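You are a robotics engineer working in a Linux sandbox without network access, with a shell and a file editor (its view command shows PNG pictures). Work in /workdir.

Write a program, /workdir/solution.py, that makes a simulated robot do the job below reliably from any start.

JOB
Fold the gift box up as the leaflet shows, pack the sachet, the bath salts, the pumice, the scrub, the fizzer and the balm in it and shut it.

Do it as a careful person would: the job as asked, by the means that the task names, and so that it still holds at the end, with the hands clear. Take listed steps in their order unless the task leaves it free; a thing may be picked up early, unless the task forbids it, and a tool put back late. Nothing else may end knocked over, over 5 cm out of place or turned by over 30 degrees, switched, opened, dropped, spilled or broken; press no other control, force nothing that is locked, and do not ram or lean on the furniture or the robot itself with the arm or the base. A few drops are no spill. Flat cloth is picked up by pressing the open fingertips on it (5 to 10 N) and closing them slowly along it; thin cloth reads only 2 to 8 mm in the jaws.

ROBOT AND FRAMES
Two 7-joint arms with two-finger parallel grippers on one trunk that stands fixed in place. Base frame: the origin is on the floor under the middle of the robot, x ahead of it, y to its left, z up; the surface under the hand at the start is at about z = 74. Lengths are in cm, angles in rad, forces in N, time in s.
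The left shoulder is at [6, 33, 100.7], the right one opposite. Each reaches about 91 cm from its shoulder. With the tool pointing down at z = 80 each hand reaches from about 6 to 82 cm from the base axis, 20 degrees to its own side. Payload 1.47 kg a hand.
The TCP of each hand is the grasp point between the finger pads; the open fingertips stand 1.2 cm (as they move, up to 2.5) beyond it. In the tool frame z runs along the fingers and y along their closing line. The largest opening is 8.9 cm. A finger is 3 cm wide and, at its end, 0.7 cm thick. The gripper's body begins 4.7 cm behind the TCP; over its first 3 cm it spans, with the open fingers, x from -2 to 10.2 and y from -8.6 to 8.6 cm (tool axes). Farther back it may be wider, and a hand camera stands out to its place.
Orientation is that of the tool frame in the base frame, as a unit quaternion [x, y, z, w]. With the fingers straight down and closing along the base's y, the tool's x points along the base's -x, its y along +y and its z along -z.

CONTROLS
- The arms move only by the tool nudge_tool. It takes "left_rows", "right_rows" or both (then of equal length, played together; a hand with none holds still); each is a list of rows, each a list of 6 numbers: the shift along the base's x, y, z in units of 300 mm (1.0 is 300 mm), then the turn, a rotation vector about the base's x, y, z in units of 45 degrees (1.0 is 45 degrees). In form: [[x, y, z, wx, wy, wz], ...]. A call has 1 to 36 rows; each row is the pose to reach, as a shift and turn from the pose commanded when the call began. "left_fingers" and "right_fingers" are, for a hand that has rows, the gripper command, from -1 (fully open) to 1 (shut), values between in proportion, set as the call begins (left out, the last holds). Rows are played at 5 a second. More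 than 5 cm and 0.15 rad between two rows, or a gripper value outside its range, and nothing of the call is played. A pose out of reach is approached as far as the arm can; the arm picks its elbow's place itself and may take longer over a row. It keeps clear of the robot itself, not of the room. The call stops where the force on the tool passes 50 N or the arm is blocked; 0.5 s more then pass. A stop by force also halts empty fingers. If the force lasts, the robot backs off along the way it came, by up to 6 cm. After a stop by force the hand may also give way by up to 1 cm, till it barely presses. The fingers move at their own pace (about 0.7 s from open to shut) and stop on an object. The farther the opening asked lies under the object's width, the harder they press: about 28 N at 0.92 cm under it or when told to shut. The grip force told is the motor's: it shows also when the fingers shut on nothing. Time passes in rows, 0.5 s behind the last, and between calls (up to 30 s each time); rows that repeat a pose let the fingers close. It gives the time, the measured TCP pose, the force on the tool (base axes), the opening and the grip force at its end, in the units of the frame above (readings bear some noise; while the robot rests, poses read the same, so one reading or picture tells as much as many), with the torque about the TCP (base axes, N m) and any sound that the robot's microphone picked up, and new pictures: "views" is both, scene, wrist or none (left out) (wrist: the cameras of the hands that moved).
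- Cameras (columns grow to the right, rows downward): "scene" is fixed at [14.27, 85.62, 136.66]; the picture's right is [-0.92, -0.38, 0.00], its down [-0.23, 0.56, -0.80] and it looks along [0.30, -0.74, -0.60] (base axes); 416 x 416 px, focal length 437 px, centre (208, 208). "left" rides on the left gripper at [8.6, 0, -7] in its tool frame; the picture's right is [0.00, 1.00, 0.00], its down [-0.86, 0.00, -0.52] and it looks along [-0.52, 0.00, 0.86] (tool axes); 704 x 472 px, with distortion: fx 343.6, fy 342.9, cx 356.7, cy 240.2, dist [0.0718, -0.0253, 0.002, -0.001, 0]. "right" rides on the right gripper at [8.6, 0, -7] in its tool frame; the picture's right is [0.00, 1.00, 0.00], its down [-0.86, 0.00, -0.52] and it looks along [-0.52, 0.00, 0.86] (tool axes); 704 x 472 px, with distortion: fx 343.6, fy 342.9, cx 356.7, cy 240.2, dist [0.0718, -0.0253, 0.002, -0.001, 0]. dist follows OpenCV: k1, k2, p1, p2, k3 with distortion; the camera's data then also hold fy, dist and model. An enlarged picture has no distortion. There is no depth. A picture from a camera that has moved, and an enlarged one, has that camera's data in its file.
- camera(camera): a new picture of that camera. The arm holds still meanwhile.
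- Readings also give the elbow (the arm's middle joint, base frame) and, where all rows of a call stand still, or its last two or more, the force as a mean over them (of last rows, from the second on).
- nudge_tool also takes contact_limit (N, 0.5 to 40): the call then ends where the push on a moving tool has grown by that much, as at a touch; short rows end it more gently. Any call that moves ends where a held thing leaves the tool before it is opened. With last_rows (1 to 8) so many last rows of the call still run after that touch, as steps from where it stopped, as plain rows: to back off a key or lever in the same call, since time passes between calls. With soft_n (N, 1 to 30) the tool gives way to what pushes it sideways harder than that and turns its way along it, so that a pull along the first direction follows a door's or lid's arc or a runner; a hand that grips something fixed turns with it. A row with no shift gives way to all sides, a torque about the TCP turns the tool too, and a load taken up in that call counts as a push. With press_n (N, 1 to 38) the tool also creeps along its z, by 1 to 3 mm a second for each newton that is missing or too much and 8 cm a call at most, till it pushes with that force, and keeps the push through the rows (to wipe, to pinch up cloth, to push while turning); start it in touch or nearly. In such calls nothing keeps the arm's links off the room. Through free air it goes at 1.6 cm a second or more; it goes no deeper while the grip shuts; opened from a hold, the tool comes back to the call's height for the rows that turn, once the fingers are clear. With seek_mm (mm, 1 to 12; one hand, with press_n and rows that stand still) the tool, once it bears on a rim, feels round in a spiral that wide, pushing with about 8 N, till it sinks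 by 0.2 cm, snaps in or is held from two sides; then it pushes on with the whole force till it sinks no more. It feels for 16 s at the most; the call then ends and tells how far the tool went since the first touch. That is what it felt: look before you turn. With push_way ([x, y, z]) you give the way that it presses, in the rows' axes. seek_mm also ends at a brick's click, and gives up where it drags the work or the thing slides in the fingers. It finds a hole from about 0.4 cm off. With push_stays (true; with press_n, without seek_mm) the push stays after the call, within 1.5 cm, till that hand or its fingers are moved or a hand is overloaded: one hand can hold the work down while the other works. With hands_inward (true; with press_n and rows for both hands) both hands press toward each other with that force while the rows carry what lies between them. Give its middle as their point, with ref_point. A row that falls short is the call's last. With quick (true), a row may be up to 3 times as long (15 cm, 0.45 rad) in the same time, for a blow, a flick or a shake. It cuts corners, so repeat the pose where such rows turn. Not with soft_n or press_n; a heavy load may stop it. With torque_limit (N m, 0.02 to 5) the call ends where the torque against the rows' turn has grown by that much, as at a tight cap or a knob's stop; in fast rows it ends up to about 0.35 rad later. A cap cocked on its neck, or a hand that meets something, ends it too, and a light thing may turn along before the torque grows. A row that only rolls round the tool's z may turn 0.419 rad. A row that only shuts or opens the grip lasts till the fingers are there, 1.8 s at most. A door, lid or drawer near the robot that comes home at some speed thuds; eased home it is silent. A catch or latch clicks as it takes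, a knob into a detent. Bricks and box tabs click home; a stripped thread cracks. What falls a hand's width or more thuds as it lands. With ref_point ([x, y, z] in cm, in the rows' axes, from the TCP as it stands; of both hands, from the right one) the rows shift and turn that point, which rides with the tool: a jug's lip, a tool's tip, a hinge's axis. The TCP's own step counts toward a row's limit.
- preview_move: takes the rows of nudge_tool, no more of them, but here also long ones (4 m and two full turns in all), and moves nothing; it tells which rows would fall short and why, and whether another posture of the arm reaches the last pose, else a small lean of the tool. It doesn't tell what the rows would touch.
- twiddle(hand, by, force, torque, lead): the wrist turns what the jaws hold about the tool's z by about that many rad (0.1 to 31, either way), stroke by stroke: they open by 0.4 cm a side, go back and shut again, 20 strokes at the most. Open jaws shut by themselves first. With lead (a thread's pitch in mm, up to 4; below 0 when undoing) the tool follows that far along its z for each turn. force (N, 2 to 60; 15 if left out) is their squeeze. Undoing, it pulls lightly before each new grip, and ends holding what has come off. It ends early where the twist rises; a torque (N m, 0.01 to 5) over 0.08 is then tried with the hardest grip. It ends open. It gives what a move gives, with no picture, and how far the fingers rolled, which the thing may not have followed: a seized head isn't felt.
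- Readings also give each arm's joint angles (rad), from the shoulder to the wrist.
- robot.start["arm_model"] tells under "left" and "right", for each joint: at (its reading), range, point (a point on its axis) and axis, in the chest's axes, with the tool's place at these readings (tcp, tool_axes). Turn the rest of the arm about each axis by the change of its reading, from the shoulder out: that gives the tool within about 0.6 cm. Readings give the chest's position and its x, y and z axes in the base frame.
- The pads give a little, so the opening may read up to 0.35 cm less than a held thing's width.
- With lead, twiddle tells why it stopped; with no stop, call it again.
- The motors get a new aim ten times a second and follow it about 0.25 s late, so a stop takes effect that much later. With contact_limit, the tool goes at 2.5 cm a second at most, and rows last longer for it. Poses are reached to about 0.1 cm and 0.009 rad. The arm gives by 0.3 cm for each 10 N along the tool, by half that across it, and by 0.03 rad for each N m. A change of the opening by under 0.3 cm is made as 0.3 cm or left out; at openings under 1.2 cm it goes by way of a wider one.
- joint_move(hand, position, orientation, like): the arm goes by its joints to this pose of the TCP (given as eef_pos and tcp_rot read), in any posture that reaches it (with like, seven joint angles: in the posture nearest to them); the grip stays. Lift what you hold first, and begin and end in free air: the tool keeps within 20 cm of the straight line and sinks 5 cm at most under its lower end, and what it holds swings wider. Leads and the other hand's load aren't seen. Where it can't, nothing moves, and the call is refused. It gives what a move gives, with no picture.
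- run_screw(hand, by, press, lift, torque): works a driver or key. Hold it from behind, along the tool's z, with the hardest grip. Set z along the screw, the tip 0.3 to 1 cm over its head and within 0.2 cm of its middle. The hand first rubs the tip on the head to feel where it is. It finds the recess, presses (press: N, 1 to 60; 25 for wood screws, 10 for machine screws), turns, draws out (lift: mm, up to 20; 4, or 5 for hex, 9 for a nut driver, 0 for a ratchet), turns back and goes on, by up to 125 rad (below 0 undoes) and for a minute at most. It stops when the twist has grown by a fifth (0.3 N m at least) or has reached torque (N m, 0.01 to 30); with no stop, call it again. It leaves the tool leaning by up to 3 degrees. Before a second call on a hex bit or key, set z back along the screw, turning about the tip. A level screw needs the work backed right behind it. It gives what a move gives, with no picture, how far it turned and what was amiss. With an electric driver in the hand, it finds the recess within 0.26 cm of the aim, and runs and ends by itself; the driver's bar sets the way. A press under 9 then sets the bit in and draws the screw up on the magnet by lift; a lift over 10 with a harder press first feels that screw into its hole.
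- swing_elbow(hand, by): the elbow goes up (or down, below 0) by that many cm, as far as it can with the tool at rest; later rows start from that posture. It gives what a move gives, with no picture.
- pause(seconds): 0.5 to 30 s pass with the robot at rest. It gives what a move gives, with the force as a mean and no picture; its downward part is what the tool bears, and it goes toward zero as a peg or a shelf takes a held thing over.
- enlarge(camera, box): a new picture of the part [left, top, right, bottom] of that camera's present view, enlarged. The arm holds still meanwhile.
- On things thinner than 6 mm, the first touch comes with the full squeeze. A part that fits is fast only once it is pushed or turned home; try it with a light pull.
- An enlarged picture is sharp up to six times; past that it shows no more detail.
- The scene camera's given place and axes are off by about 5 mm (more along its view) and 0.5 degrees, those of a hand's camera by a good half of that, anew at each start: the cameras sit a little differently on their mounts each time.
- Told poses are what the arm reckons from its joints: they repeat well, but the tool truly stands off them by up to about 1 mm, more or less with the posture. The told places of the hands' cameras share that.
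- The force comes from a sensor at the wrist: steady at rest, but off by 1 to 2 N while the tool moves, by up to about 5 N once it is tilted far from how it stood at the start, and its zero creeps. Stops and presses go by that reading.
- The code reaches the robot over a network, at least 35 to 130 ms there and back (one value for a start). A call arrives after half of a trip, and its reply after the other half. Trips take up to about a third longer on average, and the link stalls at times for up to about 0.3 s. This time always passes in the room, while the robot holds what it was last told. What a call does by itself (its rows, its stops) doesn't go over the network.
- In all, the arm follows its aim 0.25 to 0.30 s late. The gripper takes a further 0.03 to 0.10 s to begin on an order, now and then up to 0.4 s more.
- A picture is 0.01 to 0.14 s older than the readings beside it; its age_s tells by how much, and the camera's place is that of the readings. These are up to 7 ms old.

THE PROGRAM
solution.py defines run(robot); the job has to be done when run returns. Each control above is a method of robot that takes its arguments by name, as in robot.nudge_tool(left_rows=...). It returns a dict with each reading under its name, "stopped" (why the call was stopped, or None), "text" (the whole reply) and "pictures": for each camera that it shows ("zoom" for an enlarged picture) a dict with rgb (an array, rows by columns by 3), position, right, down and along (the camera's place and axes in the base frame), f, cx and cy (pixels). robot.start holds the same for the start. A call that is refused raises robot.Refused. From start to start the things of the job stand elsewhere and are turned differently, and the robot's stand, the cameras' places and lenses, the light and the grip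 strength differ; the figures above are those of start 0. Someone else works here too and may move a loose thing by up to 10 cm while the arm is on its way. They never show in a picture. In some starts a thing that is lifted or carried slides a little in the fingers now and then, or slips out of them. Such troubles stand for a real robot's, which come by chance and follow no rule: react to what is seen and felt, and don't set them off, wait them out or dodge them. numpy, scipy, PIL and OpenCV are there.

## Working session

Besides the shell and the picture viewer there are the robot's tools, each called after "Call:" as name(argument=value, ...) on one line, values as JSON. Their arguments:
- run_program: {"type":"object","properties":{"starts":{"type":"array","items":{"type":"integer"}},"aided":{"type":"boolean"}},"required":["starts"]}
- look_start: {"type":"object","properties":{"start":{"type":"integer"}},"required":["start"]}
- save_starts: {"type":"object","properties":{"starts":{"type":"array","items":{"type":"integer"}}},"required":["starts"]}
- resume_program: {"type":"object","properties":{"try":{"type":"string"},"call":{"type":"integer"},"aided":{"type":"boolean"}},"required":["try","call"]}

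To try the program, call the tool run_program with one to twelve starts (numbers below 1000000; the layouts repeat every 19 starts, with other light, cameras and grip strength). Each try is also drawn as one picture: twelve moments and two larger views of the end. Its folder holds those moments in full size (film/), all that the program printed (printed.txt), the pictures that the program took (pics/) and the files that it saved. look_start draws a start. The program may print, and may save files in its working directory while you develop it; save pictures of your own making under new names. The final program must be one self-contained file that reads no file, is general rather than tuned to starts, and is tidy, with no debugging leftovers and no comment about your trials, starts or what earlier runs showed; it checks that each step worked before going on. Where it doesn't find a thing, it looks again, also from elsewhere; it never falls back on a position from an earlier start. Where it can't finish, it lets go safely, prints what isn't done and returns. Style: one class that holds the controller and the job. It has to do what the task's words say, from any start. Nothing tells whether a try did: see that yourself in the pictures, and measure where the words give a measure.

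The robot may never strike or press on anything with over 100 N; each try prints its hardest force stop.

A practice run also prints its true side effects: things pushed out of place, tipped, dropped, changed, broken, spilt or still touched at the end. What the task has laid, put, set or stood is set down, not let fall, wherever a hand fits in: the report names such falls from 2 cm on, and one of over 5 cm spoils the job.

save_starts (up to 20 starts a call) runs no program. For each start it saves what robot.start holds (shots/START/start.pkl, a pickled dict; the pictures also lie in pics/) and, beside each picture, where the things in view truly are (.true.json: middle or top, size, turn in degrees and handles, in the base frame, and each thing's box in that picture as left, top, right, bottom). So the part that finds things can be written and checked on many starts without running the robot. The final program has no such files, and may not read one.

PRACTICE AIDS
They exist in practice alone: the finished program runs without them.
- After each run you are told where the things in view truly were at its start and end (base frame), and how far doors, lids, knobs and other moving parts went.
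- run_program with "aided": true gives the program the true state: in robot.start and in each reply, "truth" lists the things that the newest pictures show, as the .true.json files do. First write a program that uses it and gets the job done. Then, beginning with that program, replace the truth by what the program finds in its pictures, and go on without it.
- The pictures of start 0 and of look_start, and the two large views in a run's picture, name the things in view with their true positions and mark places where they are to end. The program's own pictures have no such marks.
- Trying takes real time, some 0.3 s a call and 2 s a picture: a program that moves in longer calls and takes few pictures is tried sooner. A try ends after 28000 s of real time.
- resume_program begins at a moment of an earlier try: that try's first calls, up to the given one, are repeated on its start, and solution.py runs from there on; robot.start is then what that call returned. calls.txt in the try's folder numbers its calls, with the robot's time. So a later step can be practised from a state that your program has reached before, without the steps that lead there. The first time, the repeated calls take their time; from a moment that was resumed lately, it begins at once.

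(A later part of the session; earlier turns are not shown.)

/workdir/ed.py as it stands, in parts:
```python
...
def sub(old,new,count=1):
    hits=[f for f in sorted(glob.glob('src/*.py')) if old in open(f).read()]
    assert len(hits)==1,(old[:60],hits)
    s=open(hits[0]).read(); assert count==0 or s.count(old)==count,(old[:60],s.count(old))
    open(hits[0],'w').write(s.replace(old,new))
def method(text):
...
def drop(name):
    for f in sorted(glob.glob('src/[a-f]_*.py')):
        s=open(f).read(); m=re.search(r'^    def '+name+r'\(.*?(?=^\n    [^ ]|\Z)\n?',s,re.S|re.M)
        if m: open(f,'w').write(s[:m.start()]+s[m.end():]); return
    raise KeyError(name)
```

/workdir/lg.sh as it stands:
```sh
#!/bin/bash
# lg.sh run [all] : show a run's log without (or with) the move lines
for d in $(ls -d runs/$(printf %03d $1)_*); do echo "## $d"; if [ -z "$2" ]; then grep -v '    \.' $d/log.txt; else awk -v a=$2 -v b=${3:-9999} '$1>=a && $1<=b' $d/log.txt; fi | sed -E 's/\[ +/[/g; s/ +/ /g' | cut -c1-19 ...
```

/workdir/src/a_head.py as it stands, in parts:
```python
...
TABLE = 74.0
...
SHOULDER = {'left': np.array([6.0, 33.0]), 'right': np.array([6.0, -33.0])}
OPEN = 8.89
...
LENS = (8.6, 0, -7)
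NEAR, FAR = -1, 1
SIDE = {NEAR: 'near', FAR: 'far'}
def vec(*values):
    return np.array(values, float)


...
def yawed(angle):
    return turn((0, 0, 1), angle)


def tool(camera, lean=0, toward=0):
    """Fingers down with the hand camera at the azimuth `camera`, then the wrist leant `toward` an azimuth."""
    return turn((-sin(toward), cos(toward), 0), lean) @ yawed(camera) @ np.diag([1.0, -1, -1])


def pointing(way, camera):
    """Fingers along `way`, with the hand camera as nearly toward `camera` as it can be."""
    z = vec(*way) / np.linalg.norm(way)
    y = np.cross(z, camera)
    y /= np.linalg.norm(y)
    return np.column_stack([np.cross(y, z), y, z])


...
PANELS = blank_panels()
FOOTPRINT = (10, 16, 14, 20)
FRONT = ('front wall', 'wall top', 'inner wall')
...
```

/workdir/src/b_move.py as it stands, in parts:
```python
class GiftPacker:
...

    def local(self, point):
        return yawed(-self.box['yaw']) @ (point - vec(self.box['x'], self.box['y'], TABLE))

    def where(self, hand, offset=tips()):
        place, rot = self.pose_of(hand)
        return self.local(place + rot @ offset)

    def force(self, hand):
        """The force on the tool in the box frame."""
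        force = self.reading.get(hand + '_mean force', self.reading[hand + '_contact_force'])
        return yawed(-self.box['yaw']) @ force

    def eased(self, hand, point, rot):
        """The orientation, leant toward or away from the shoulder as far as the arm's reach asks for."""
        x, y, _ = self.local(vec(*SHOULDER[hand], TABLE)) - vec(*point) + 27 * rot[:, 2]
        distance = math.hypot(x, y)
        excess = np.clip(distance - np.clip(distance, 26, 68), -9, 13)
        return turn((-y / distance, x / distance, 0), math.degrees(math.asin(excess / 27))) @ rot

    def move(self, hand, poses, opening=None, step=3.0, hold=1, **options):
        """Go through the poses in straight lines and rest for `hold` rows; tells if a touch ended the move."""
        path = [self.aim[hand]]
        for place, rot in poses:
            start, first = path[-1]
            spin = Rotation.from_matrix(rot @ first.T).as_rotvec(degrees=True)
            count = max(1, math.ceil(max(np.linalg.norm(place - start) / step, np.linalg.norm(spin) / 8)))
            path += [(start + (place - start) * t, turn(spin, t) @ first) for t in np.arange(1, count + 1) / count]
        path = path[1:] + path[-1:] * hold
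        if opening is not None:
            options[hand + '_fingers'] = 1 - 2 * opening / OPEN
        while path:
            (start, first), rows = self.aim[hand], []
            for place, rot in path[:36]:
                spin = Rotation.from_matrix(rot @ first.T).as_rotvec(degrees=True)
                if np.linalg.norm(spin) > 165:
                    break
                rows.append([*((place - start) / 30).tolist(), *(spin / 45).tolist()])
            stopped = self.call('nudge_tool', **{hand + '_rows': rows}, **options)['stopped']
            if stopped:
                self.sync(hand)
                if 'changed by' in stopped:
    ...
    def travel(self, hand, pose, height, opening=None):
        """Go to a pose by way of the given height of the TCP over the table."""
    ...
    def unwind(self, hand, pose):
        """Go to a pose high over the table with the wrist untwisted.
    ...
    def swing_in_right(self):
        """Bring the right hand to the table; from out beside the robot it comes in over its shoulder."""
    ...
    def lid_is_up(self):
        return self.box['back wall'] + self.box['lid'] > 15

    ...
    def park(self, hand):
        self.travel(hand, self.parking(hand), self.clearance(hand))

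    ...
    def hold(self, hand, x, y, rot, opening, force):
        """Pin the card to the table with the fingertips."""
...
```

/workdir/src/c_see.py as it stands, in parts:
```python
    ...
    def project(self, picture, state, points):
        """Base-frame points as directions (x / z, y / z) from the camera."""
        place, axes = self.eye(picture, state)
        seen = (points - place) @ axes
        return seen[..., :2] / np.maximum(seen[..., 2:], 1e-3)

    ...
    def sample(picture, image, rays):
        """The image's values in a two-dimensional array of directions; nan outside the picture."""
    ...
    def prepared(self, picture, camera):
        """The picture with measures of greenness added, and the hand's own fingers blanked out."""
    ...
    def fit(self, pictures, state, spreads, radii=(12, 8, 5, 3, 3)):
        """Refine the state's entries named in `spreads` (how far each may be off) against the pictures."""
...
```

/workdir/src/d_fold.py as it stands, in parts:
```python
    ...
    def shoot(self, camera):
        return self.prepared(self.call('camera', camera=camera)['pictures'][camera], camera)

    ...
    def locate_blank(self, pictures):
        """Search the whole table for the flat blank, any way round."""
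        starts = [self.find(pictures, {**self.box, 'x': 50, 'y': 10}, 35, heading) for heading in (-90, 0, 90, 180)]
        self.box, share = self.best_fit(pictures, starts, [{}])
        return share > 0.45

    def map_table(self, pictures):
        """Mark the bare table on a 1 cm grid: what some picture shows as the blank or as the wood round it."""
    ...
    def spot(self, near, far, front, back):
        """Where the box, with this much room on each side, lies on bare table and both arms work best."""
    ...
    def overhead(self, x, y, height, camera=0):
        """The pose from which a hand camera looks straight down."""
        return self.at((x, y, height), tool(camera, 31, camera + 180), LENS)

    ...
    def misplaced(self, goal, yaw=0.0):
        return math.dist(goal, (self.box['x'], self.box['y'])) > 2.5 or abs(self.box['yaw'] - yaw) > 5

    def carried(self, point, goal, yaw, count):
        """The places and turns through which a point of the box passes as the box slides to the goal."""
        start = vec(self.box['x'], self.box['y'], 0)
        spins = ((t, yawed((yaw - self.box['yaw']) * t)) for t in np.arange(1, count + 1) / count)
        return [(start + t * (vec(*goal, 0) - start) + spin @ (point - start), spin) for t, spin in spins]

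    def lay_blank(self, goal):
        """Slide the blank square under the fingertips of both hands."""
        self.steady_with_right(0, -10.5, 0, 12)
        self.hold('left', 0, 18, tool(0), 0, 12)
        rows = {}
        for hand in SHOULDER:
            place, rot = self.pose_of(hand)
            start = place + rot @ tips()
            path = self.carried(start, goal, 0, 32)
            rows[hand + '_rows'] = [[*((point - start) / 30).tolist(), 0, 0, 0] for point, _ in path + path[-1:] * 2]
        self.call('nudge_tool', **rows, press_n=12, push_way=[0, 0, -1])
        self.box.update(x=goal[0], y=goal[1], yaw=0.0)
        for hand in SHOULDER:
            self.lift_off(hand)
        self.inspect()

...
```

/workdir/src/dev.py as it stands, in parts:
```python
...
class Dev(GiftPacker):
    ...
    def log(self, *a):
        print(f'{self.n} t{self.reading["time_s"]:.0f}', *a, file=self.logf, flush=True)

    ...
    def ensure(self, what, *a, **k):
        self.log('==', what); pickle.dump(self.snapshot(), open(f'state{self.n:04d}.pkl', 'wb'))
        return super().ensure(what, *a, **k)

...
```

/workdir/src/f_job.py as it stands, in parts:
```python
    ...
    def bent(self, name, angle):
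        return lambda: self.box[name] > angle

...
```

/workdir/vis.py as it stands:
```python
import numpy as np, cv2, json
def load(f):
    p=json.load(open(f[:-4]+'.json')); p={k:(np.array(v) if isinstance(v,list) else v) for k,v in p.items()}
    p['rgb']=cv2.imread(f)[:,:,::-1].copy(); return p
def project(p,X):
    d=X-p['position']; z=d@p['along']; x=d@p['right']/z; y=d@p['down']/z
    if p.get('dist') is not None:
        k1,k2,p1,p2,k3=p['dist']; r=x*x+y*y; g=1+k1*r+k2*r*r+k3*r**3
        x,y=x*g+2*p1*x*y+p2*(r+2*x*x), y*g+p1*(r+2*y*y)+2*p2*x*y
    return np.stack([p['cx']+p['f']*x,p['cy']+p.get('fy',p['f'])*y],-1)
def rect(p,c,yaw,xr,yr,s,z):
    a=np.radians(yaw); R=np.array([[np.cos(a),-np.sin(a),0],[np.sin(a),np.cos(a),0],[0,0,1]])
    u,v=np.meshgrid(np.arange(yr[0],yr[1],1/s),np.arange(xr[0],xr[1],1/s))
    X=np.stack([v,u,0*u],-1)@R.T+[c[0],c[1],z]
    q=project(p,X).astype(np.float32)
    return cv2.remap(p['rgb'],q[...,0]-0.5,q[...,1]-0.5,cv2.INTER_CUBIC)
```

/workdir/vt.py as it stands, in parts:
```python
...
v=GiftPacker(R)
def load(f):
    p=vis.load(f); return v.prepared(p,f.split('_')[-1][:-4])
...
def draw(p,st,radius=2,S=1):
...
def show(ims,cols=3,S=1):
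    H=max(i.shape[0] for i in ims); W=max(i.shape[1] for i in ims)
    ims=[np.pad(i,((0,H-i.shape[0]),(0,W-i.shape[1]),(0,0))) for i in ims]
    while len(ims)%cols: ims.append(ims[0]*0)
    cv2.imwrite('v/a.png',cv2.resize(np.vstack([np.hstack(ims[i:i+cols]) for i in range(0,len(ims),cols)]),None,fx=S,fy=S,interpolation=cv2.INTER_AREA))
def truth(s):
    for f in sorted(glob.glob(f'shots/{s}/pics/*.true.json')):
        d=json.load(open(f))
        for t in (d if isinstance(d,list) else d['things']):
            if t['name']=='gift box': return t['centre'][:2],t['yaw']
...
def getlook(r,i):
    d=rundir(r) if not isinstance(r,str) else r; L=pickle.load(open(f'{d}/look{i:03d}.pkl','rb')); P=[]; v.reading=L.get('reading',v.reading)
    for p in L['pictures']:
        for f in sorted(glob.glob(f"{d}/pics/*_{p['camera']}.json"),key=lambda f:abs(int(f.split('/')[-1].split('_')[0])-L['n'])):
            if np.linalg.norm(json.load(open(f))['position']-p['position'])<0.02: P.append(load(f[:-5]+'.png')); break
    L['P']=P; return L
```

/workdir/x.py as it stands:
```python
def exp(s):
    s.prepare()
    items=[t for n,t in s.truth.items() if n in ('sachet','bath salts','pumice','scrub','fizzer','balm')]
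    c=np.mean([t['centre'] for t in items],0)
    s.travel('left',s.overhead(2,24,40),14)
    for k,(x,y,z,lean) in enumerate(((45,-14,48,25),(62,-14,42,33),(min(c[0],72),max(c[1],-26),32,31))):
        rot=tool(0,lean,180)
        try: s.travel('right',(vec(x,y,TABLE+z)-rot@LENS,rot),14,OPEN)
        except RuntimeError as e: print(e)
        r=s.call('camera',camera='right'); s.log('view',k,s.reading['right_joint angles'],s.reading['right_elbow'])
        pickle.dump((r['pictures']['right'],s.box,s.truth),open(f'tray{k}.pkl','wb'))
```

Call:
run_program(starts=[1,12,13], aided=true)

```text
start 1: the program ran to its end; ended at 40 s after 23 calls; force stops 0; side effects: none; picture: runs/056_start1/film.png
truly, at the start (base frame, cm): gift box middle [67.9, 23.4, 74.1], turned 38.0 degrees; sachet middle [58.6, -13.4, 75.6], turned 65.0 degrees; gift box inside top [67.8, 23.6, 74.3], turned 38.0 degrees; bath salts middle [78.1, -14.5, 75.7], turned 56.0 degrees; pumice middle [66.2, -17.9, 75.5], turned 61.0 degrees; scrub middle [74.0, -22.0, 75.6], turned 53.0 degrees; fizzer middle [62.8, -5.8, 75.6], turned 61.0 degrees; balm middle [70.5, -10.2, 75.4], turned 71.0 degrees; gift box left back ear middle [51.9, 24.2, 74.1], turned to 0.0 degrees (shut 90.0, open 0.0); gift box left side middle [58.4, 16.0, 74.1], turned to 0.0 degrees (shut 90.0, open 0.0); gift box left lid wing middle [46.2, 33.0, 74.1], turned to 0.0 degrees (shut 90.0, open 0.0); pink toiletry tray middle [68.3, -14.0, 74.6], turned 61.0 degrees; gift box left front ear middle [65.1, 7.5, 74.1], turned to -0.0 degrees (shut 90.0, open 0.0); gift box back wall middle [61.3, 31.7, 74.1], turned to -0.0 degrees (shut 90.0, open 0.0); gift box lid middle [55.1, 39.6, 74.1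], turned to -0.0 degrees (shut 90.0, open 0.0); gift box front wall middle [74.4, 15.1, 74.1], turned to -0.0 degrees (shut 90.0, open 0.0)
truly, at the end (base frame, cm): gift box middle [67.9, 23.4, 74.1], turned 38.0 degrees; sachet middle [58.6, -13.4, 75.6], turned 65.0 degrees; gift box inside top [67.8, 23.6, 74.3], turned 38.0 degrees; bath salts middle [78.1, -14.5, 75.7], turned 56.0 degrees; pumice middle [66.2, -17.9, 75.5], turned 61.0 degrees; scrub middle [74.0, -22.0, 75.6], turned 53.0 degrees; fizzer middle [62.8, -5.8, 75.6], turned 61.0 degrees; balm middle [70.5, -10.2, 75.4], turned 71.0 degrees; gift box left front ear middle [65.1, 7.5, 74.1], turned to -0.0 degrees (shut 90.0, open 0.0); gift box back wall middle [61.3, 31.7, 74.1], turned to -0.0 degrees (shut 90.0, open 0.0); gift box wall top middle [76.1, 13.0, 74.1], turned to -0.0 degrees (shut 90.0, open 0.0); gift box front wall middle [74.4, 15.1, 74.1], turned to -0.0 degrees (shut 90.0, open 0.0); gift box inner wall middle [77.8, 10.9, 74.1], turned to -0.0 degrees (shut 90.0, open 0.0); gift box lid middle [55.1, 39.6, 74.1], turned to -0.0 degrees (shut 90.0, open 0.0); gift box left back ear middle [51.9, 24.2, 74.1], turned to 0.0 degrees (shut 90.0, open 0.0); gift box left side middle [58.4, 16.0, 74.1], turned to 0.0 degrees (shut 90.0, open 0.0)
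truly, parts that move: gift box left back ear turns from 90 (shut) to 0 (open) degrees: 0 at the start, 0 to 0 on the way, 0 at the end; gift box left side turns from 90 (shut) to 0 (open) degrees: 0 at the start, 0 to 0 on the way, 0 at the end; gift box left lid wing turns from 90 (shut) to 0 (open) degrees: 0 at the start, 0 to 0 on the way, 0 at the end; gift box left front ear turns from 90 (shut) to 0 (open) degrees: -0 at the start, -0 to -0 on the way, -0 at the end; gift box back wall turns from 90 (shut) to 0 (open) degrees: -0 at the start, -0 to -0 on the way, -0 at the end; gift box lid turns from 90 (shut) to 0 (open) degrees: -0 at the start, -0 to -0 on the way, -0 at the end; gift box front wall turns from 90 (shut) to 0 (open) degrees: -0 at the start, -0 to -0 on the way, -0 at the end; gift box right back ear turns from 90 (shut) to 0 (open) degrees: 0 at the start, 0 to 0 on the way, 0 at the end
laying the blank square: the right hand does not get to its place
run > exp > prepare > ensure > ensure > inspect > park > travel RuntimeError('the right hand does not get to its place')

start 12: the program ran to its end; ended at 124 s after 72 calls; force stops 0; side effects: none; picture: runs/056_start12/film.png
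truly, at the start (base frame, cm): gift box middle [46.7, 19.7, 74.1], turned 5.0 degrees; sachet middle [30.1, -23.6, 75.6], turned 75.0 degrees; gift box inside top [46.7, 19.9, 74.3], turned 5.0 degrees; bath salts middle [49.5, -21.4, 75.7], turned 66.0 degrees; pumice middle [38.3, -26.7, 75.5], turned 71.0 degrees; scrub middle [46.7, -29.5, 75.6], turned 63.0 degrees; fizzer middle [33.0, -15.4, 75.6], turned 71.0 degrees; balm middle [41.3, -18.4, 75.4], turned 81.0 degrees; gift box inner wall middle [48.1, 3.7, 74.1], turned to -0.0 degrees (shut 90.0, open 0.0); gift box wall top middle [47.8, 6.4, 74.1], turned to -0.0 degrees (shut 90.0, open 0.0); gift box front wall middle [47.6, 9.1, 74.1], turned to -0.0 degrees (shut 90.0, open 0.0); gift box left front ear middle [35.6, 7.9, 74.1], turned to -0.0 degrees (shut 90.0, open 0.0); gift box right front ear middle [59.6, 10.0, 74.1], turned to -0.0 degrees (shut 90.0, open 0.0); gift box leaflet middle [72.8, 9.5, 87.3], turned -85.0 degrees; gift box left side middle [34.7, 18.6, 74.1], turned to 0.0 degrees (shut 90.0, open 0.0); gift box right side middle [58.7, 20.7, 74.1], turned to 0.0 degrees (shut 90.0, open 0.0)
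truly, at the end (base frame, cm): gift box middle [43.7, 19.2, 74.2], turned 2.0 degrees; sachet middle [30.1, -23.6, 75.6], turned 75.0 degrees; gift box inside top [43.7, 19.4, 74.3], turned 2.0 degrees; bath salts middle [49.5, -21.4, 75.7], turned 66.0 degrees; pumice middle [38.3, -26.7, 75.5], turned 71.0 degrees; scrub middle [46.7, -29.5, 75.6], turned 63.0 degrees; fizzer middle [33.0, -15.4, 75.6], turned 71.0 degrees; balm middle [41.3, -18.4, 75.4], turned 81.0 degrees; pink toiletry tray middle [39.8, -22.6, 74.6], turned 71.0 degrees; gift box lid middle [43.2, 39.8, 74.1], turned to 0.0 degrees (shut 90.0, open 0.0); gift box lid flap middle [42.9, 49.4, 74.2], turned to 0.0 degrees (shut 90.0, open 0.0); gift box left lid wing middle [32.1, 39.9, 74.2], turned to 0.0 degrees (shut 90.0, open 0.0); gift box right lid wing middle [54.2, 40.4, 74.2], turned to 0.0 degrees (shut 90.0, open 0.0); gift box back wall middle [43.5, 29.8, 74.2], turned to -0.0 degrees (shut 90.0, open 0.0); gift box left back ear middle [31.4, 29.4, 74.2], turned to 0.0 degrees (shut 90.0, open 0.0); gift box inner wall middle [44.2, 3.2, 74.2], turned to -0.0 degrees (shut 90.0, open 0.0)
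truly, parts that move: gift box inner wall turns from 90 (shut) to 0 (open) degrees: -0 at the start, -0 to -0 on the way, -0 at the end; gift box wall top turns from 90 (shut) to 0 (open) degrees: -0 at the start, -0 to 0.1 on the way, 0.1 at the end; gift box front wall turns from 90 (shut) to 0 (open) degrees: -0 at the start, -0 to -0 on the way, 0 at the end; gift box left front ear turns from 90 (shut) to 0 (open) degrees: -0 at the start, -0 to -0 on the way, 0 at the end; gift box right front ear turns from 90 (shut) to 0 (open) degrees: -0 at the start, -0 to -0 on the way, 0 at the end; gift box left side turns from 90 (shut) to 0 (open) degrees: 0 at the start, 0 to 0 on the way, 0 at the end; gift box right side turns from 90 (shut) to 0 (open) degrees: 0 at the start, 0 to 0 on the way, 0 at the end; gift box lid turns from 90 (shut) to 0 (open) degrees: 0 at the start, 0 to 0 on the way, 0 at the end
done 72 124.0

start 13: the program ran to its end; ended at 152 s after 96 calls; force stops 0; side effects: none; picture: runs/056_start13/film.png
truly, at the start (base frame, cm): gift box middle [53.7, 25.8, 74.1], turned -23.0 degrees; sachet middle [57.9, -7.2, 75.6], turned -8.0 degrees; gift box inside top [53.7, 26.0, 74.3], turned -23.0 degrees; bath salts middle [62.7, -26.2, 75.7], turned -17.0 degrees; pumice middle [55.9, -15.8, 75.5], turned -12.0 degrees; scrub middle [54.2, -24.4, 75.6], turned -20.0 degrees; fizzer middle [66.5, -9.0, 75.6], turned -12.0 degrees; balm middle [64.6, -17.6, 75.4], turned -2.0 degrees; gift box inner wall middle [47.5, 11.0, 74.1], turned to -0.0 degrees (shut 90.0, open 0.0); gift box wall top middle [48.5, 13.5, 74.1], turned to -0.0 degrees (shut 90.0, open 0.0); pink toiletry tray middle [60.2, -16.7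, 74.6], turned -12.0 degrees; gift box front wall middle [49.6, 16.0, 74.1], turned to -0.0 degrees (shut 90.0, open 0.0); gift box left front ear middle [38.4, 20.5, 74.1], turned to -0.0 degrees (shut 90.0, open 0.0); gift box right front ear middle [60.6, 11.2, 74.1], turned to -0.0 degrees (shut 90.0, open 0.0); gift box left side middle [42.5, 30.5, 74.1], turned to 0.0 degrees (shut 90.0, open 0.0); gift box right side middle [64.8, 21.1, 74.1], turned to 0.0 degrees (shut 90.0, open 0.0)
truly, at the end (base frame, cm): gift box middle [48.7, 20.9, 74.2], turned -3.0 degrees; sachet middle [57.9, -7.2, 75.6], turned -8.0 degrees; gift box inside top [48.7, 21.1, 74.3], turned -3.0 degrees; bath salts middle [62.7, -26.2, 75.7], turned -17.0 degrees; pumice middle [55.9, -15.8, 75.5], turned -12.0 degrees; scrub middle [54.2, -24.4, 75.6], turned -20.0 degrees; fizzer middle [66.5, -9.0, 75.6], turned -12.0 degrees; balm middle [64.6, -17.6, 75.4], turned -2.0 degrees; pink toiletry tray middle [60.2, -16.7, 74.6], turned -12.0 degrees; gift box lid middle [49.8, 41.5, 74.1], turned to 0.0 degrees (shut 90.0, open 0.0); gift box lid flap middle [50.3, 51.1, 74.2], turned to 0.0 degrees (shut 90.0, open 0.0); gift box left lid wing middle [38.8, 42.4, 74.2], turned to 0.1 degrees (shut 90.0, open 0.0); gift box inner wall middle [47.9, 4.9, 74.2], turned to -0.0 degrees (shut 90.0, open 0.0); gift box right lid wing middle [60.8, 41.3, 74.2], turned to 0.1 degrees (shut 90.0, open 0.0); gift box back wall middle [49.3, 31.5, 74.1], turned to -0.0 degrees (shut 90.0, open 0.0); gift box wall top middle [48.0, 7.6, 74.2], turned to 0.1 degrees (shut 90.0, open 0.0)
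truly, parts that move: gift box inner wall turns from 90 (shut) to 0 (open) degrees: -0 at the start, -0 to -0 on the way, -0 at the end; gift box wall top turns from 90 (shut) to 0 (open) degrees: -0 at the start, -0 to 0.1 on the way, 0.1 at the end; gift box front wall turns from 90 (shut) to 0 (open) degrees: -0 at the start, -0 to -0 on the way, -0 at the end; gift box left front ear turns from 90 (shut) to 0 (open) degrees: -0 at the start, -0 to -0 on the way, 0 at the end; gift box right front ear turns from 90 (shut) to 0 (open) degrees: -0 at the start, -0 to -0 on the way, 0 at the end; gift box left side turns from 90 (shut) to 0 (open) degrees: 0 at the start, 0 to 0 on the way, 0 at the end; gift box right side turns from 90 (shut) to 0 (open) degrees: 0 at the start, 0 to 0 on the way, 0 at the end; gift box left back ear turns from 90 (shut) to 0 (open) degrees: 0 at the start, 0 to 0 on the way, 0 at the end
done 96 152.0
```

```bash
cd /workdir && ./lg.sh 56 | cut -c1-130; ./lg.sh 56 9 14 | grep -A8 "start1$" | cut -c1-130; ./lg.sh 56 10 26 | grep -A22 start13 | cut -c1-100; cat > t4.py <<'E'
from vt import *
ims=[]
for r,i in (('runs/056_start13',2),('runs/056_start13',3),('runs/056_start12',3),('runs/056_start12',4)):
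    L=getlook(r,i); ims.append(draw(L['P'][0],L['after']))
show(ims,2,0.8)
E
python3 t4.py
```

```text
## runs/056_start1
0 t0 look0 srl 368/492 67.85 23.86 38.3 e(-0.0 0.5 0.3)
9 t15 look1 rlll 737/761 67.65 23.17 38.3 e(-0.2 -0.2 0.3)
9 t15 survey 67.65 23.17 38.3 e(-0.2 -0.2 0.3)
9 t15 spot [64. 25.]
9 t15 == laying the blank square
10 t23 SHORT right 8.51 [-2.58, -1.265, 2.492, 0.435, 1.227, 1.454, -1.321]
11 t24 SHORT right 9.43 [-2.59, -1.274, 2.513, 0.415, 1.213, 1.456, -1.321]
19 t34 SHORT right 5.91 [-2.637, -1.208, 2.512, 0.38, 1.197, 1.545, -1.29]
22 t39 SHORT right 25.01 [-2.637, -1.211, 2.513, 0.377, 1.196, 1.538, -1.281]
23 t40 SHORT right 24.64 [-2.649, -1.222, 2.541, 0.354, 1.169, 1.527, -1.253]
23 t40 run > exp > prepare > ensure > ensure > inspect > park > travel RuntimeError('the right hand does not get to its place')
## runs/056_start12
0 t0 look0 srl 367/368 46.44 19.88 5.2 e(-0.3 0.2 0.2)
12 t29 look1 rlll 723/755 46.70 19.59 5.0 e(-0.0 -0.1 -0.0)
12 t29 survey 46.70 19.59 5.0 e(-0.0 -0.1 -0.0)
12 t29 spot [43. 19.]
12 t29 == laying the blank square
15 t37 look2 r 59/135 46.06 19.78 5.4 e(-0.6 0.1 0.4)
21 t44 look3 lr 263/396 46.78 19.57 5.0 e(0.1 -0.1 -0.0)
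29 t58 look4 l 69/73 46.85 19.60 4.8 e(0.1 -0.1 -0.2)
43 t84 look5 lr 267/370 43.48 19.13 0.9 e(-0.2 -0.1 -1.1)
61 t110 calibrated 43.72 19.27 1.6 e(0.0 0.1 -0.4)
61 t110 [-0.15 0.07 0.03 -0.02 0.01 -0.11 0.34 -0.15 -0.3 0.03 0.02 0.23]
66 t118 view 0 [-0.524, -0.92, 0.731, 2.236, 0.55, 1.23, 0.03] [-10.4, -19.49, 121.6]
69 t120 view 1 [-1.091, -0.52, 1.332, 2.082, 0.52, 0.667, 0.019] [4.32, -18.7, 126.8]
72 t124 view 2 [-0.223, -1.166, 0.75, 2.939, 0.77, 0.78, -0.122] [-17.99, -23.9, 115.81]
## runs/056_start13
0 t0 look0 srl 423/535 53.49 25.79 -22.7 e(-0.2 -0.0 0.3)
9 t15 look1 rlll 666/709 53.70 26.04 -22.8 e(0.0 0.2 0.2)
9 t15 survey 53.70 26.04 -22.8 e(0.0 0.2 0.2)
9 t15 spot [48. 21.]
9 t15 == laying the blank square
12 t23 look2 r 90/132 53.76 25.75 -22.5 e(0.1 -0.1 0.5)
18 t33 look3 l 64/73 53.81 26.11 -23.3 e(0.1 0.2 -0.3)
32 t59 look4 lr 296/308 49.15 21.71 -6.7 e(0.2 0.1 0.3)
37 t62 look5 lr 363/371 49.17 21.69 -6.8 e(0.2 0.1 0.2)
40 t67 look6 r 72/128 49.15 21.56 -6.5 e(0.2 -0.0 0.5)
45 t73 look7 lr 356/365 49.17 21.72 -6.8 e(0.2 0.1 0.2)
53 t85 look8 l 65/77 48.96 22.02 -7.5 e(-0.1 0.3 -0.5)
67 t111 look9 lr 336/358 48.85 21.04 -3.0 e(0.2 0.1 -0.0)
85 t138 calibrated 48.68 21.02 -3.1 e(-0.0 0.1 -0.1)
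85 t138 [0.09 -0.02 0.15 -0.07 0.08 0.01 -0.05 0.04 0.25 0.11 0.04 -0.01]
90 t146 view 0 [-0.56, -0.951, 0.74, 2.238, 0.59, 1.248, 0.003] [-10.42, -18.49, 120.89]
93 t149 view 1 [-1.117, -0.572, 1.335, 2.077, 0.602, 0.693, -0.023] [4.11, -17.41, 126.0]
96 t152 view 2 [-1.143, -0.485, 1.475, 2.316, 0.668, 0.426, -0.098] [5.29, -18.79, 126.8]
## runs/056_start1
9 t15 look1 rlll 737/761 67.65 23.17 38.3 e(-0.2 -0.2 0.3)
9 t15 survey 67.65 23.17 38.3 e(-0.2 -0.2 0.3)
9 t15 spot [64. 25.]
9 t15 == laying the blank square
10 t23 . travel r [-6.29 -9.7 14.48] [0.2 0.4 0.1] 0.0 [-2.6 -1.3 2.5 0.4 1.2 1.5 -1.3] -20.0
10 t23 SHORT right 8.51 [-2.58, -1.265, 2.492, 0.435, 1.227, 1.454, -1.321]
11 t24 . travel r [-6.28 -9.64 14.39] [0.1 0.4 0.4] 0.0 [-2.6 -1.3 2.5 0.4 1.2 1.5 -1.3] -20.0
11 t24 SHORT right 9.43 [-2.59, -1.274, 2.513, 0.415, 1.213, 1.456, -1.321]
## runs/056_start13
10 t22 . travel r [0. -10.55 12.22] [-0.4 0.5 -0.1] 0.0 [-1.6 -0.6 2.3 1.9 1.6 0.6 -1.5] -14.0
11 t23 . travel r [0.04 -10.58 10.09] [-0.6 0.4 -0.5] 0.0 [-1.6 -0.6 2.3 1.9 1.6 0.6 -1.6] -13.0
12 t23 look2 r 90/132 53.76 25.75 -22.5 e(0.1 -0.1 0.5)
13 t26 . hold r [0.02 -10.52 1.67] [-0.5 0.4 -0.2] 0.0 [-1.7 -0.8 2.4 1.9 1.9 0.6 -1.8] -10.0
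14 t27 . press r [0.05 -10.48 1.23] [-1.7 -1.6 5.7] 0.0 [-1.7 -0.8 2.4 1.9 1.9 0.6 -1.8] -10.0
15 t29 . press r [0.05 -10.47 1.23] [-2.3 -3.3 11.6] 0.0 [-1.7 -0.8 2.4 1.9 1.9 0.6 -1.8] -10.0
16 t32 . travel l [-0.08 18. 11.6 ] [0.4 -0.5 0. ] 0.0 [-0.6 0.4 0.4 1.8 -0.2 1. -0.4]
17 t33 . travel l [-0.05 17.91 10. ] [-0.1 -0.9 0.2] 0.0 [-0.6 0.4 0.4 1.8 -0.2 0.9 -0.4]
18 t33 look3 l 64/73 53.81 26.11 -23.3 e(0.1 0.2 -0.3)
19 t35 . hold l [-0.05 17.95 0.56] [0. -0.5 0.3] 0.0 [-0.5 0.6 0.4 1.9 -0.3 0.7 -0.4]
20 t37 . press l [-0.03 17.98 0.25] [-2.8 -2. 7. ] 0.0 [-0.5 0.6 0.4 1.9 -0.3 0.7 -0.4]
21 t38 . press l [-0.01 17.99 0.25] [-4.8 -3.1 11.5] 0.0 [-0.5 0.6 0.4 1.9 -0.3 0.7 -0.4]
22 t46 . ensure l [-9.89 9.93 0.26] [3.8 2.6 11.4] 0.0 [-0.6 0.3 0.4 2.4 -0.2 0.5 -0.4]
22 t46 . ensure r [1.02 -16.19 1.23] [-1.7 6.2 11.6] 0.0 [-1.6 -0.7 2.3 2.1 2. 0.6 -2. ] -11.0
23 t48 . lay_blank l [-0.12 17.99 3.52] [-0.2 -0.4 0.5] 0.0 [-0.6 0.2 0.5 2.4 -0.1 0.6 -0.5]
24 t49 . shift l [-0.06 17.97 8.23] [-0.1 -0.4 -0.1] 0.0 [-0.6 0. 0.5 2.4 -0. 0.7 -0.5]
25 t50 . lay_blank r [0.18 -10.88 4.26] [-0.2 0.4 -0.3] 0.0 [-1.6 -0.6 2.3 2.1 1.9 0.6 -1.9] -13.0
26 t52 . shift r [0.16 -10.89 9.22] [-0.1 0.7 -0.7] 0.0 [-1.5 -0.5 2.2 2.1 1.7 0.6 -1.8] -16.0
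```

View /workdir/v/a.png

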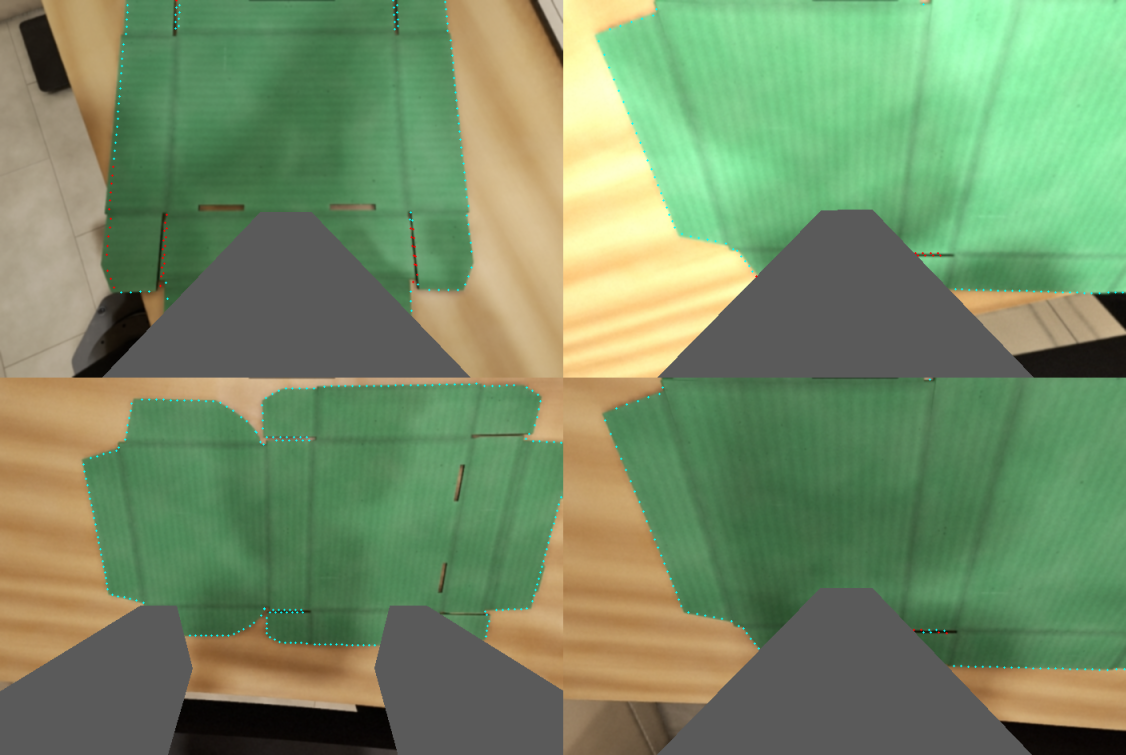

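```bash
cd /workdir && python3 - <<'E'
from ed import *
method('''
    def local(self, point):
        return yawed(-self.box['yaw']) @ (point - vec(self.box['x'], self.box['y'], TABLE))

    def viewing(self, x, y, height, rot):
        """The pose that puts the hand camera at this offset from the box, along the robot's own axes."""
        return vec(self.box['x'] + x, self.box['y'] + y, TABLE + height) - rot @ LENS, rot

    def parking(self, hand):
        """Where a hand is out of the other's way and its camera sees the box."""
        if hand == 'right':
            return self.viewing(min(15, 72 - self.box['x']), -20, 28, tool(0, 8 + max(self.box['x'] - 50, 0), -90))
        return self.viewing(*((7, 22, 42) if self.lid_is_up() else (5, 11, 32)), tool(0, 15, 180))

    def survey(self):
        pictures = [self.prepared(picture, camera) for camera, picture in self.robot.start['pictures'].items()]
        self.locate_blank(pictures)
        views = [self.viewing(2, 16, 50, downward(0)), self.viewing(6, 0, 50, downward(-20)),
                 self.viewing(6, 12, 50, tool(30, 25, 210))]
        self.unwind('left', views[0])
        self.swing_in_right()
        pictures = [self.shoot('right')]
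        for pose in views:
            self.move('left', [pose], OPEN)
            pictures.append(self.shoot('left'))
        if not self.locate_blank(pictures):
            raise RuntimeError('the blank is not in sight')
        self.map_table(pictures)

    def calibrate(self):
        """Find how the hand cameras sit on their mounts, from views of the flat blank."""
        pictures = []
        self.travel('left', self.viewing(2, 24, 40, downward(0)), 14)
        for hand, views in (('right', [(-2, -7, 30, downward(10)), (-2, -6, 24, downward(65))]),
                            ('left', [(2, 10, 34, downward(0)), (0, 16, 24, tool(90))])):
            for view in views:
                self.travel(hand, self.viewing(*view), 14, OPEN)
                pictures.append(self.shoot(hand))
            self.park(hand)
        spreads = {(hand, i): 0.3 for hand in SHOULDER for i in range(6)}
        self.box = self.fit(pictures, self.box, {**spreads, 'x': 1, 'y': 1, 'yaw': 3})

    def steady_with_right(self, x, y, opening, force):
        """Hold the card with the right hand leant well out of the left one's way."""
        shoulder = self.local(vec(*SHOULDER['right'], TABLE))
        toward = -90 - self.box['yaw'] - np.clip(2.5 * (math.dist(shoulder[:2], (x, y)) - 72), 0, 25)
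        self.hold('right', x, y, tool(toward + 180, 40, toward), opening, force)

    def prepare(self):
        self.survey()
        self.calibrate()

    def fold_sides(self):
        for k, room in ((NEAR, 16), (FAR, 8)):
            goal, wall = self.spot(room, 18, 22, 35), SIDE[k] + ' wall'
            self.ensure('laying the blank square', lambda: not self.misplaced(goal), self.lay_blank, goal)
            self.ensure('the ' + wall, self.bent(wall, 70), self.fold_wall, k)
''')
drop('overhead')
sub("def pointing(way, camera):",'''def downward(camera):
    """The orientation in which the hand camera, at this azimuth, looks straight down."""
    return tool(camera, 31, camera + 180)


def pointing(way, camera):''')
sub("path = self.carried(start, goal, 0, 32)","path = self.carried(start, goal, -0.2 * self.box['yaw'], 32)")
sub("FOOTPRINT = (10, 16, 14, 20)","FOOTPRINT = (8, 16, 14, 20)")
s=open('x.py').read().replace("s.overhead(2,24,40)","s.viewing(2,24,40,downward(0))"); open('x.py','w').write(s)
E
cat > t6.py <<'E'
from vt import *
ims=[]
for d in ('055_start1','055_start5','056_start12','056_start13'):
    for k in range(3):
        p,box,truth=pickle.load(open(f'runs/{d}/tray{k}.pkl','rb')); ims.append(p['rgb'][:,:,::-1].copy())
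show(ims,3,0.72)
E
python3 t6.py
```

```text
(no output)
```

View /workdir/v/a.png

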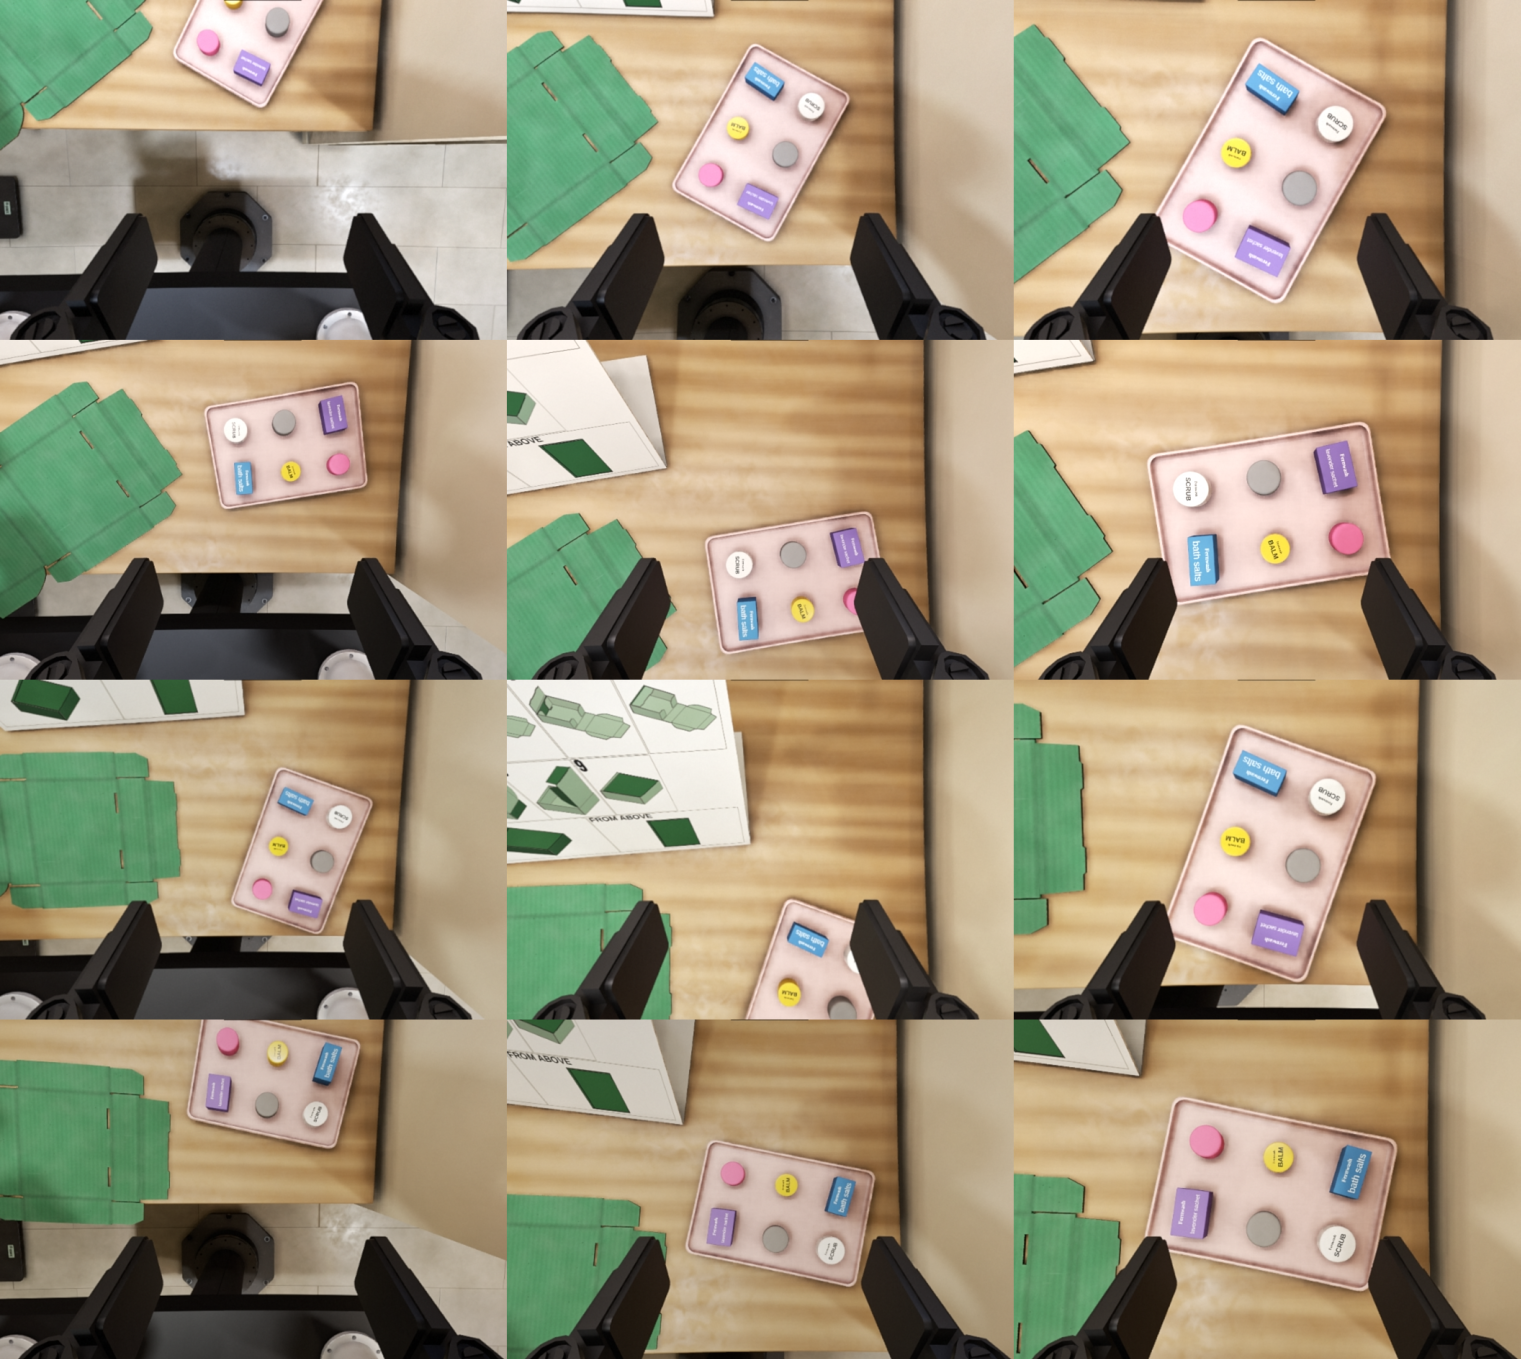

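```bash
cd /workdir && cut -c1-170 runs/047*/printed.txt | tail -32; cat > t6.py <<'E'
from vt import *
import collections
IT=('sachet','bath salts','pumice','scrub','fizzer','balm')
D=collections.defaultdict(list)
def add(p,truth,cam):
    q={k:np.asarray(x) for k,x in p.items() if x is not None}; q['camera']=cam; rgb=np.float32(p['rgb'])
    for t in truth:
        if t['name'] in IT or 'tray' in t['name']:
            c=vec(*t['centre']); tray='tray' in t['name']
            g=np.dstack([*np.mgrid[-1:1.1:.25,-1:1.1:.25],np.zeros((9,9))])+c+((0,0,1) if not tray else 0)
            s=v.sample(q,rgb,v.project(q,{},g)).reshape(-1,3); m=np.median(s,0)
            if np.isfinite(m).all() and m.max()>70: D[t['name'],cam=='scene'].append([*np.log((m[[0,2]]+8)/(m[1]+8)),m[1]])
for f in glob.glob('runs/*/tray[12].pkl'):
    p,box,truth=pickle.load(open(f,'rb')); add(p,truth.values(),'right')
for f in glob.glob('shots/*/pics/*.true.json'):
    d=json.load(open(f)); d=d if isinstance(d,list) else d['things']; add(vis.load(f.replace('.true.json','.png')),d,f.split('_')[-1].split('.')[0])
for k in sorted(D):
    if not k[1]: print(k[0],len(D[k]),*np.percentile(D[k],(5,50,95),0).T)
E
python3 t6.py
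```

```text
 467   ANG bw:34 fw:89 iw:86 lbe:91 lfe:89 ls:90 l:23 lff:54 rbe:91 rfe:89 rs:90 wt:92 [39.8, 23.0, 74.1] 3.0 0
 474   ANG bw:28 fw:89 iw:86 lbe:91 lfe:89 llw:102 ls:90 l:44 lff:79 rbe:90 rfe:89 rlw:102 rs:90 wt:92 [39.8, 22.8, 74.2] 3.0 0
   9 l [-0.01  9.09  6.3 ] [0.8 1.6 1. ] 0.0
 476   ANG bw:74 fw:89 iw:87 lbe:90 lfe:89 llw:102 ls:90 l:32 lff:79 rbe:90 rfe:89 rlw:102 rs:90 wt:92 [39.8, 22.8, 74.1] 3.0 0
   6 l [0.09 5.88 6.4 ] [-0.1  4.3  1.3] 0.0
 479   ANG bw:90 fw:90 iw:87 lbe:90 lfe:90 llw:102 ls:90 l:56 lff:59 rbe:90 rfe:90 rlw:102 rs:89 wt:92 [39.9, 22.5, 74.1] 3.0 0
 479   ANG bw:90 fw:90 iw:87 lbe:90 lfe:90 llw:102 ls:90 l:56 lff:59 rbe:90 rfe:90 rlw:102 rs:89 wt:92 [39.9, 22.5, 74.1] 3.0 0
   p l [0.03 6.07 6.02] [0.  0.9 5.7] 0.0
   p l [0.05 6.08 5.99] [-3.6  0.1 15.6] 0.0
 482   ANG bw:90 fw:90 iw:87 lbe:90 lfe:90 llw:102 ls:90 l:67 lff:59 rbe:90 rfe:90 rlw:102 rs:89 wt:92 [39.9, 22.7, 74.2] 3.0 0
 482   ANG bw:90 fw:90 iw:87 lbe:90 lfe:90 llw:102 ls:90 l:67 lff:59 rbe:90 rfe:90 rlw:102 rs:89 wt:92 [39.9, 22.7, 74.2] 3.0 0
 486   ANG bw:90 fw:89 iw:87 lbe:90 lfe:90 llw:102 ls:90 l:68 lff:59 rbe:90 rfe:90 rlw:102 rs:89 wt:92 [39.9, 22.7, 74.1] 3.0 0
   (160, -0.5) r [ 0.01 -7.32  9.66] [1.  0.2 0.2] 3.39
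 488   ANG bw:90 fw:89 iw:87 lbe:90 lfe:90 llw:102 ls:90 l:68 lff:59 rbe:90 rfe:90 rlw:102 rs:89 wt:92 [39.9, 22.7, 74.1] 3.0 0
   (160, -2.8) r [-0.01 -5.23  8.89] [ 1.  -3.3  0.6] 3.44
 490   ANG bw:88 fw:89 iw:87 lbe:90 lfe:90 llw:102 ls:90 l:70 lff:91 rbe:90 rfe:90 rlw:102 rs:89 wt:92 [39.9, 22.7, 74.1] 3.0 0
   (164, -2.8) r [ 0.04 -5.44  7.88] [ 1.4 -2.6  0.9] 3.44
 491   ANG bw:89 fw:89 iw:87 lbe:90 lfe:90 llw:102 ls:90 l:74 lff:93 rbe:90 rfe:90 rlw:102 rs:89 wt:92 [39.9, 22.7, 74.1] 3.0 0
   (168, -2.8) r [ 0.06 -5.58  6.94] [ 3.  -1.9  0.4] 3.44
 492   ANG bw:89 fw:89 iw:87 lbe:90 lfe:90 llw:102 ls:90 l:78 lff:95 rbe:90 rfe:90 rlw:102 rs:89 wt:92 [39.9, 22.7, 74.1] 3.0 0
 495   ANG bw:89 fw:89 iw:87 lbe:90 lfe:90 llw:102 ls:90 l:78 lff:95 rbe:90 rfe:90 rlw:102 rs:89 wt:92 [40.0, 22.7, 74.1] 3.0 0
   down r [-0.05 -6.61  5.21] [-0.1  0.7  0.6] 3.39
 497   ANG bw:89 fw:89 iw:87 lbe:90 lfe:90 llw:102 ls:90 l:90 lff:89 rbe:90 rfe:90 rlw:102 rs:89 wt:92 [40.0, 22.7, 74.1] 3.0 0
   press r [ 0.07 -6.46  4.52] [-2.4 -3.2  8.5] 3.56
 499   ANG bw:89 fw:90 iw:87 lbe:90 lfe:90 llw:102 ls:90 l:93 lff:86 rbe:90 rfe:90 rlw:102 rs:89 wt:92 [40.0, 22.7, 74.1] 3.0 0
 501   ANG bw:89 fw:90 iw:87 lbe:90 lfe:90 llw:102 ls:90 l:93 lff:86 rbe:90 rfe:90 rlw:102 rs:89 wt:92 [40.0, 22.7, 74.1] 3.0 0
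 502   ANG bw:87 fw:89 iw:87 lbe:90 lfe:90 llw:102 ls:90 l:94 lff:84 rbe:90 rfe:90 rlw:102 rs:89 wt:92 [40.0, 22.8, 74.2] 3.0 0
 513   ANG bw:87 fw:89 iw:87 lbe:90 lfe:90 llw:102 ls:90 l:94 lff:84 rbe:90 rfe:90 rlw:102 rs:89 wt:92 [40.0, 22.8, 74.2] 3.0 0
 513   ANG bw:87 fw:89 iw:87 lbe:90 lfe:90 llw:102 ls:90 l:94 lff:84 rbe:90 rfe:90 rlw:102 rs:89 wt:92 [40.0, 22.8, 74.2] 3.0 0
balm 40 [0.   0.08 0.13] [-1.12 -0.96 -0.12] [194.49 219.79 253.72]
bath salts 35 [-0.46 -0.33 -0.27] [0.12 0.18 0.23] [135.44 167.73 193.72]
fizzer 38 [0.35 0.44 0.6 ] [0.16 0.22 0.27] [116.57 146.31 175.07]
pink toiletry tray 33 [0.04 0.1  0.13] [-0.07 -0.04 -0.  ] [180.28 203.42 237.82]
pumice 38 [-0.04  0.03  0.06] [-0.08 -0.03  0.  ] [139.69 170.19 200.65]
sachet 39 [0.1  0.18 0.23] [0.28 0.36 0.44] [109.28 138.59 171.37]
scrub 36 [-0.02  0.02  0.04] [-0.06 -0.02  0.  ] [196.32 236.3  253.76]
```

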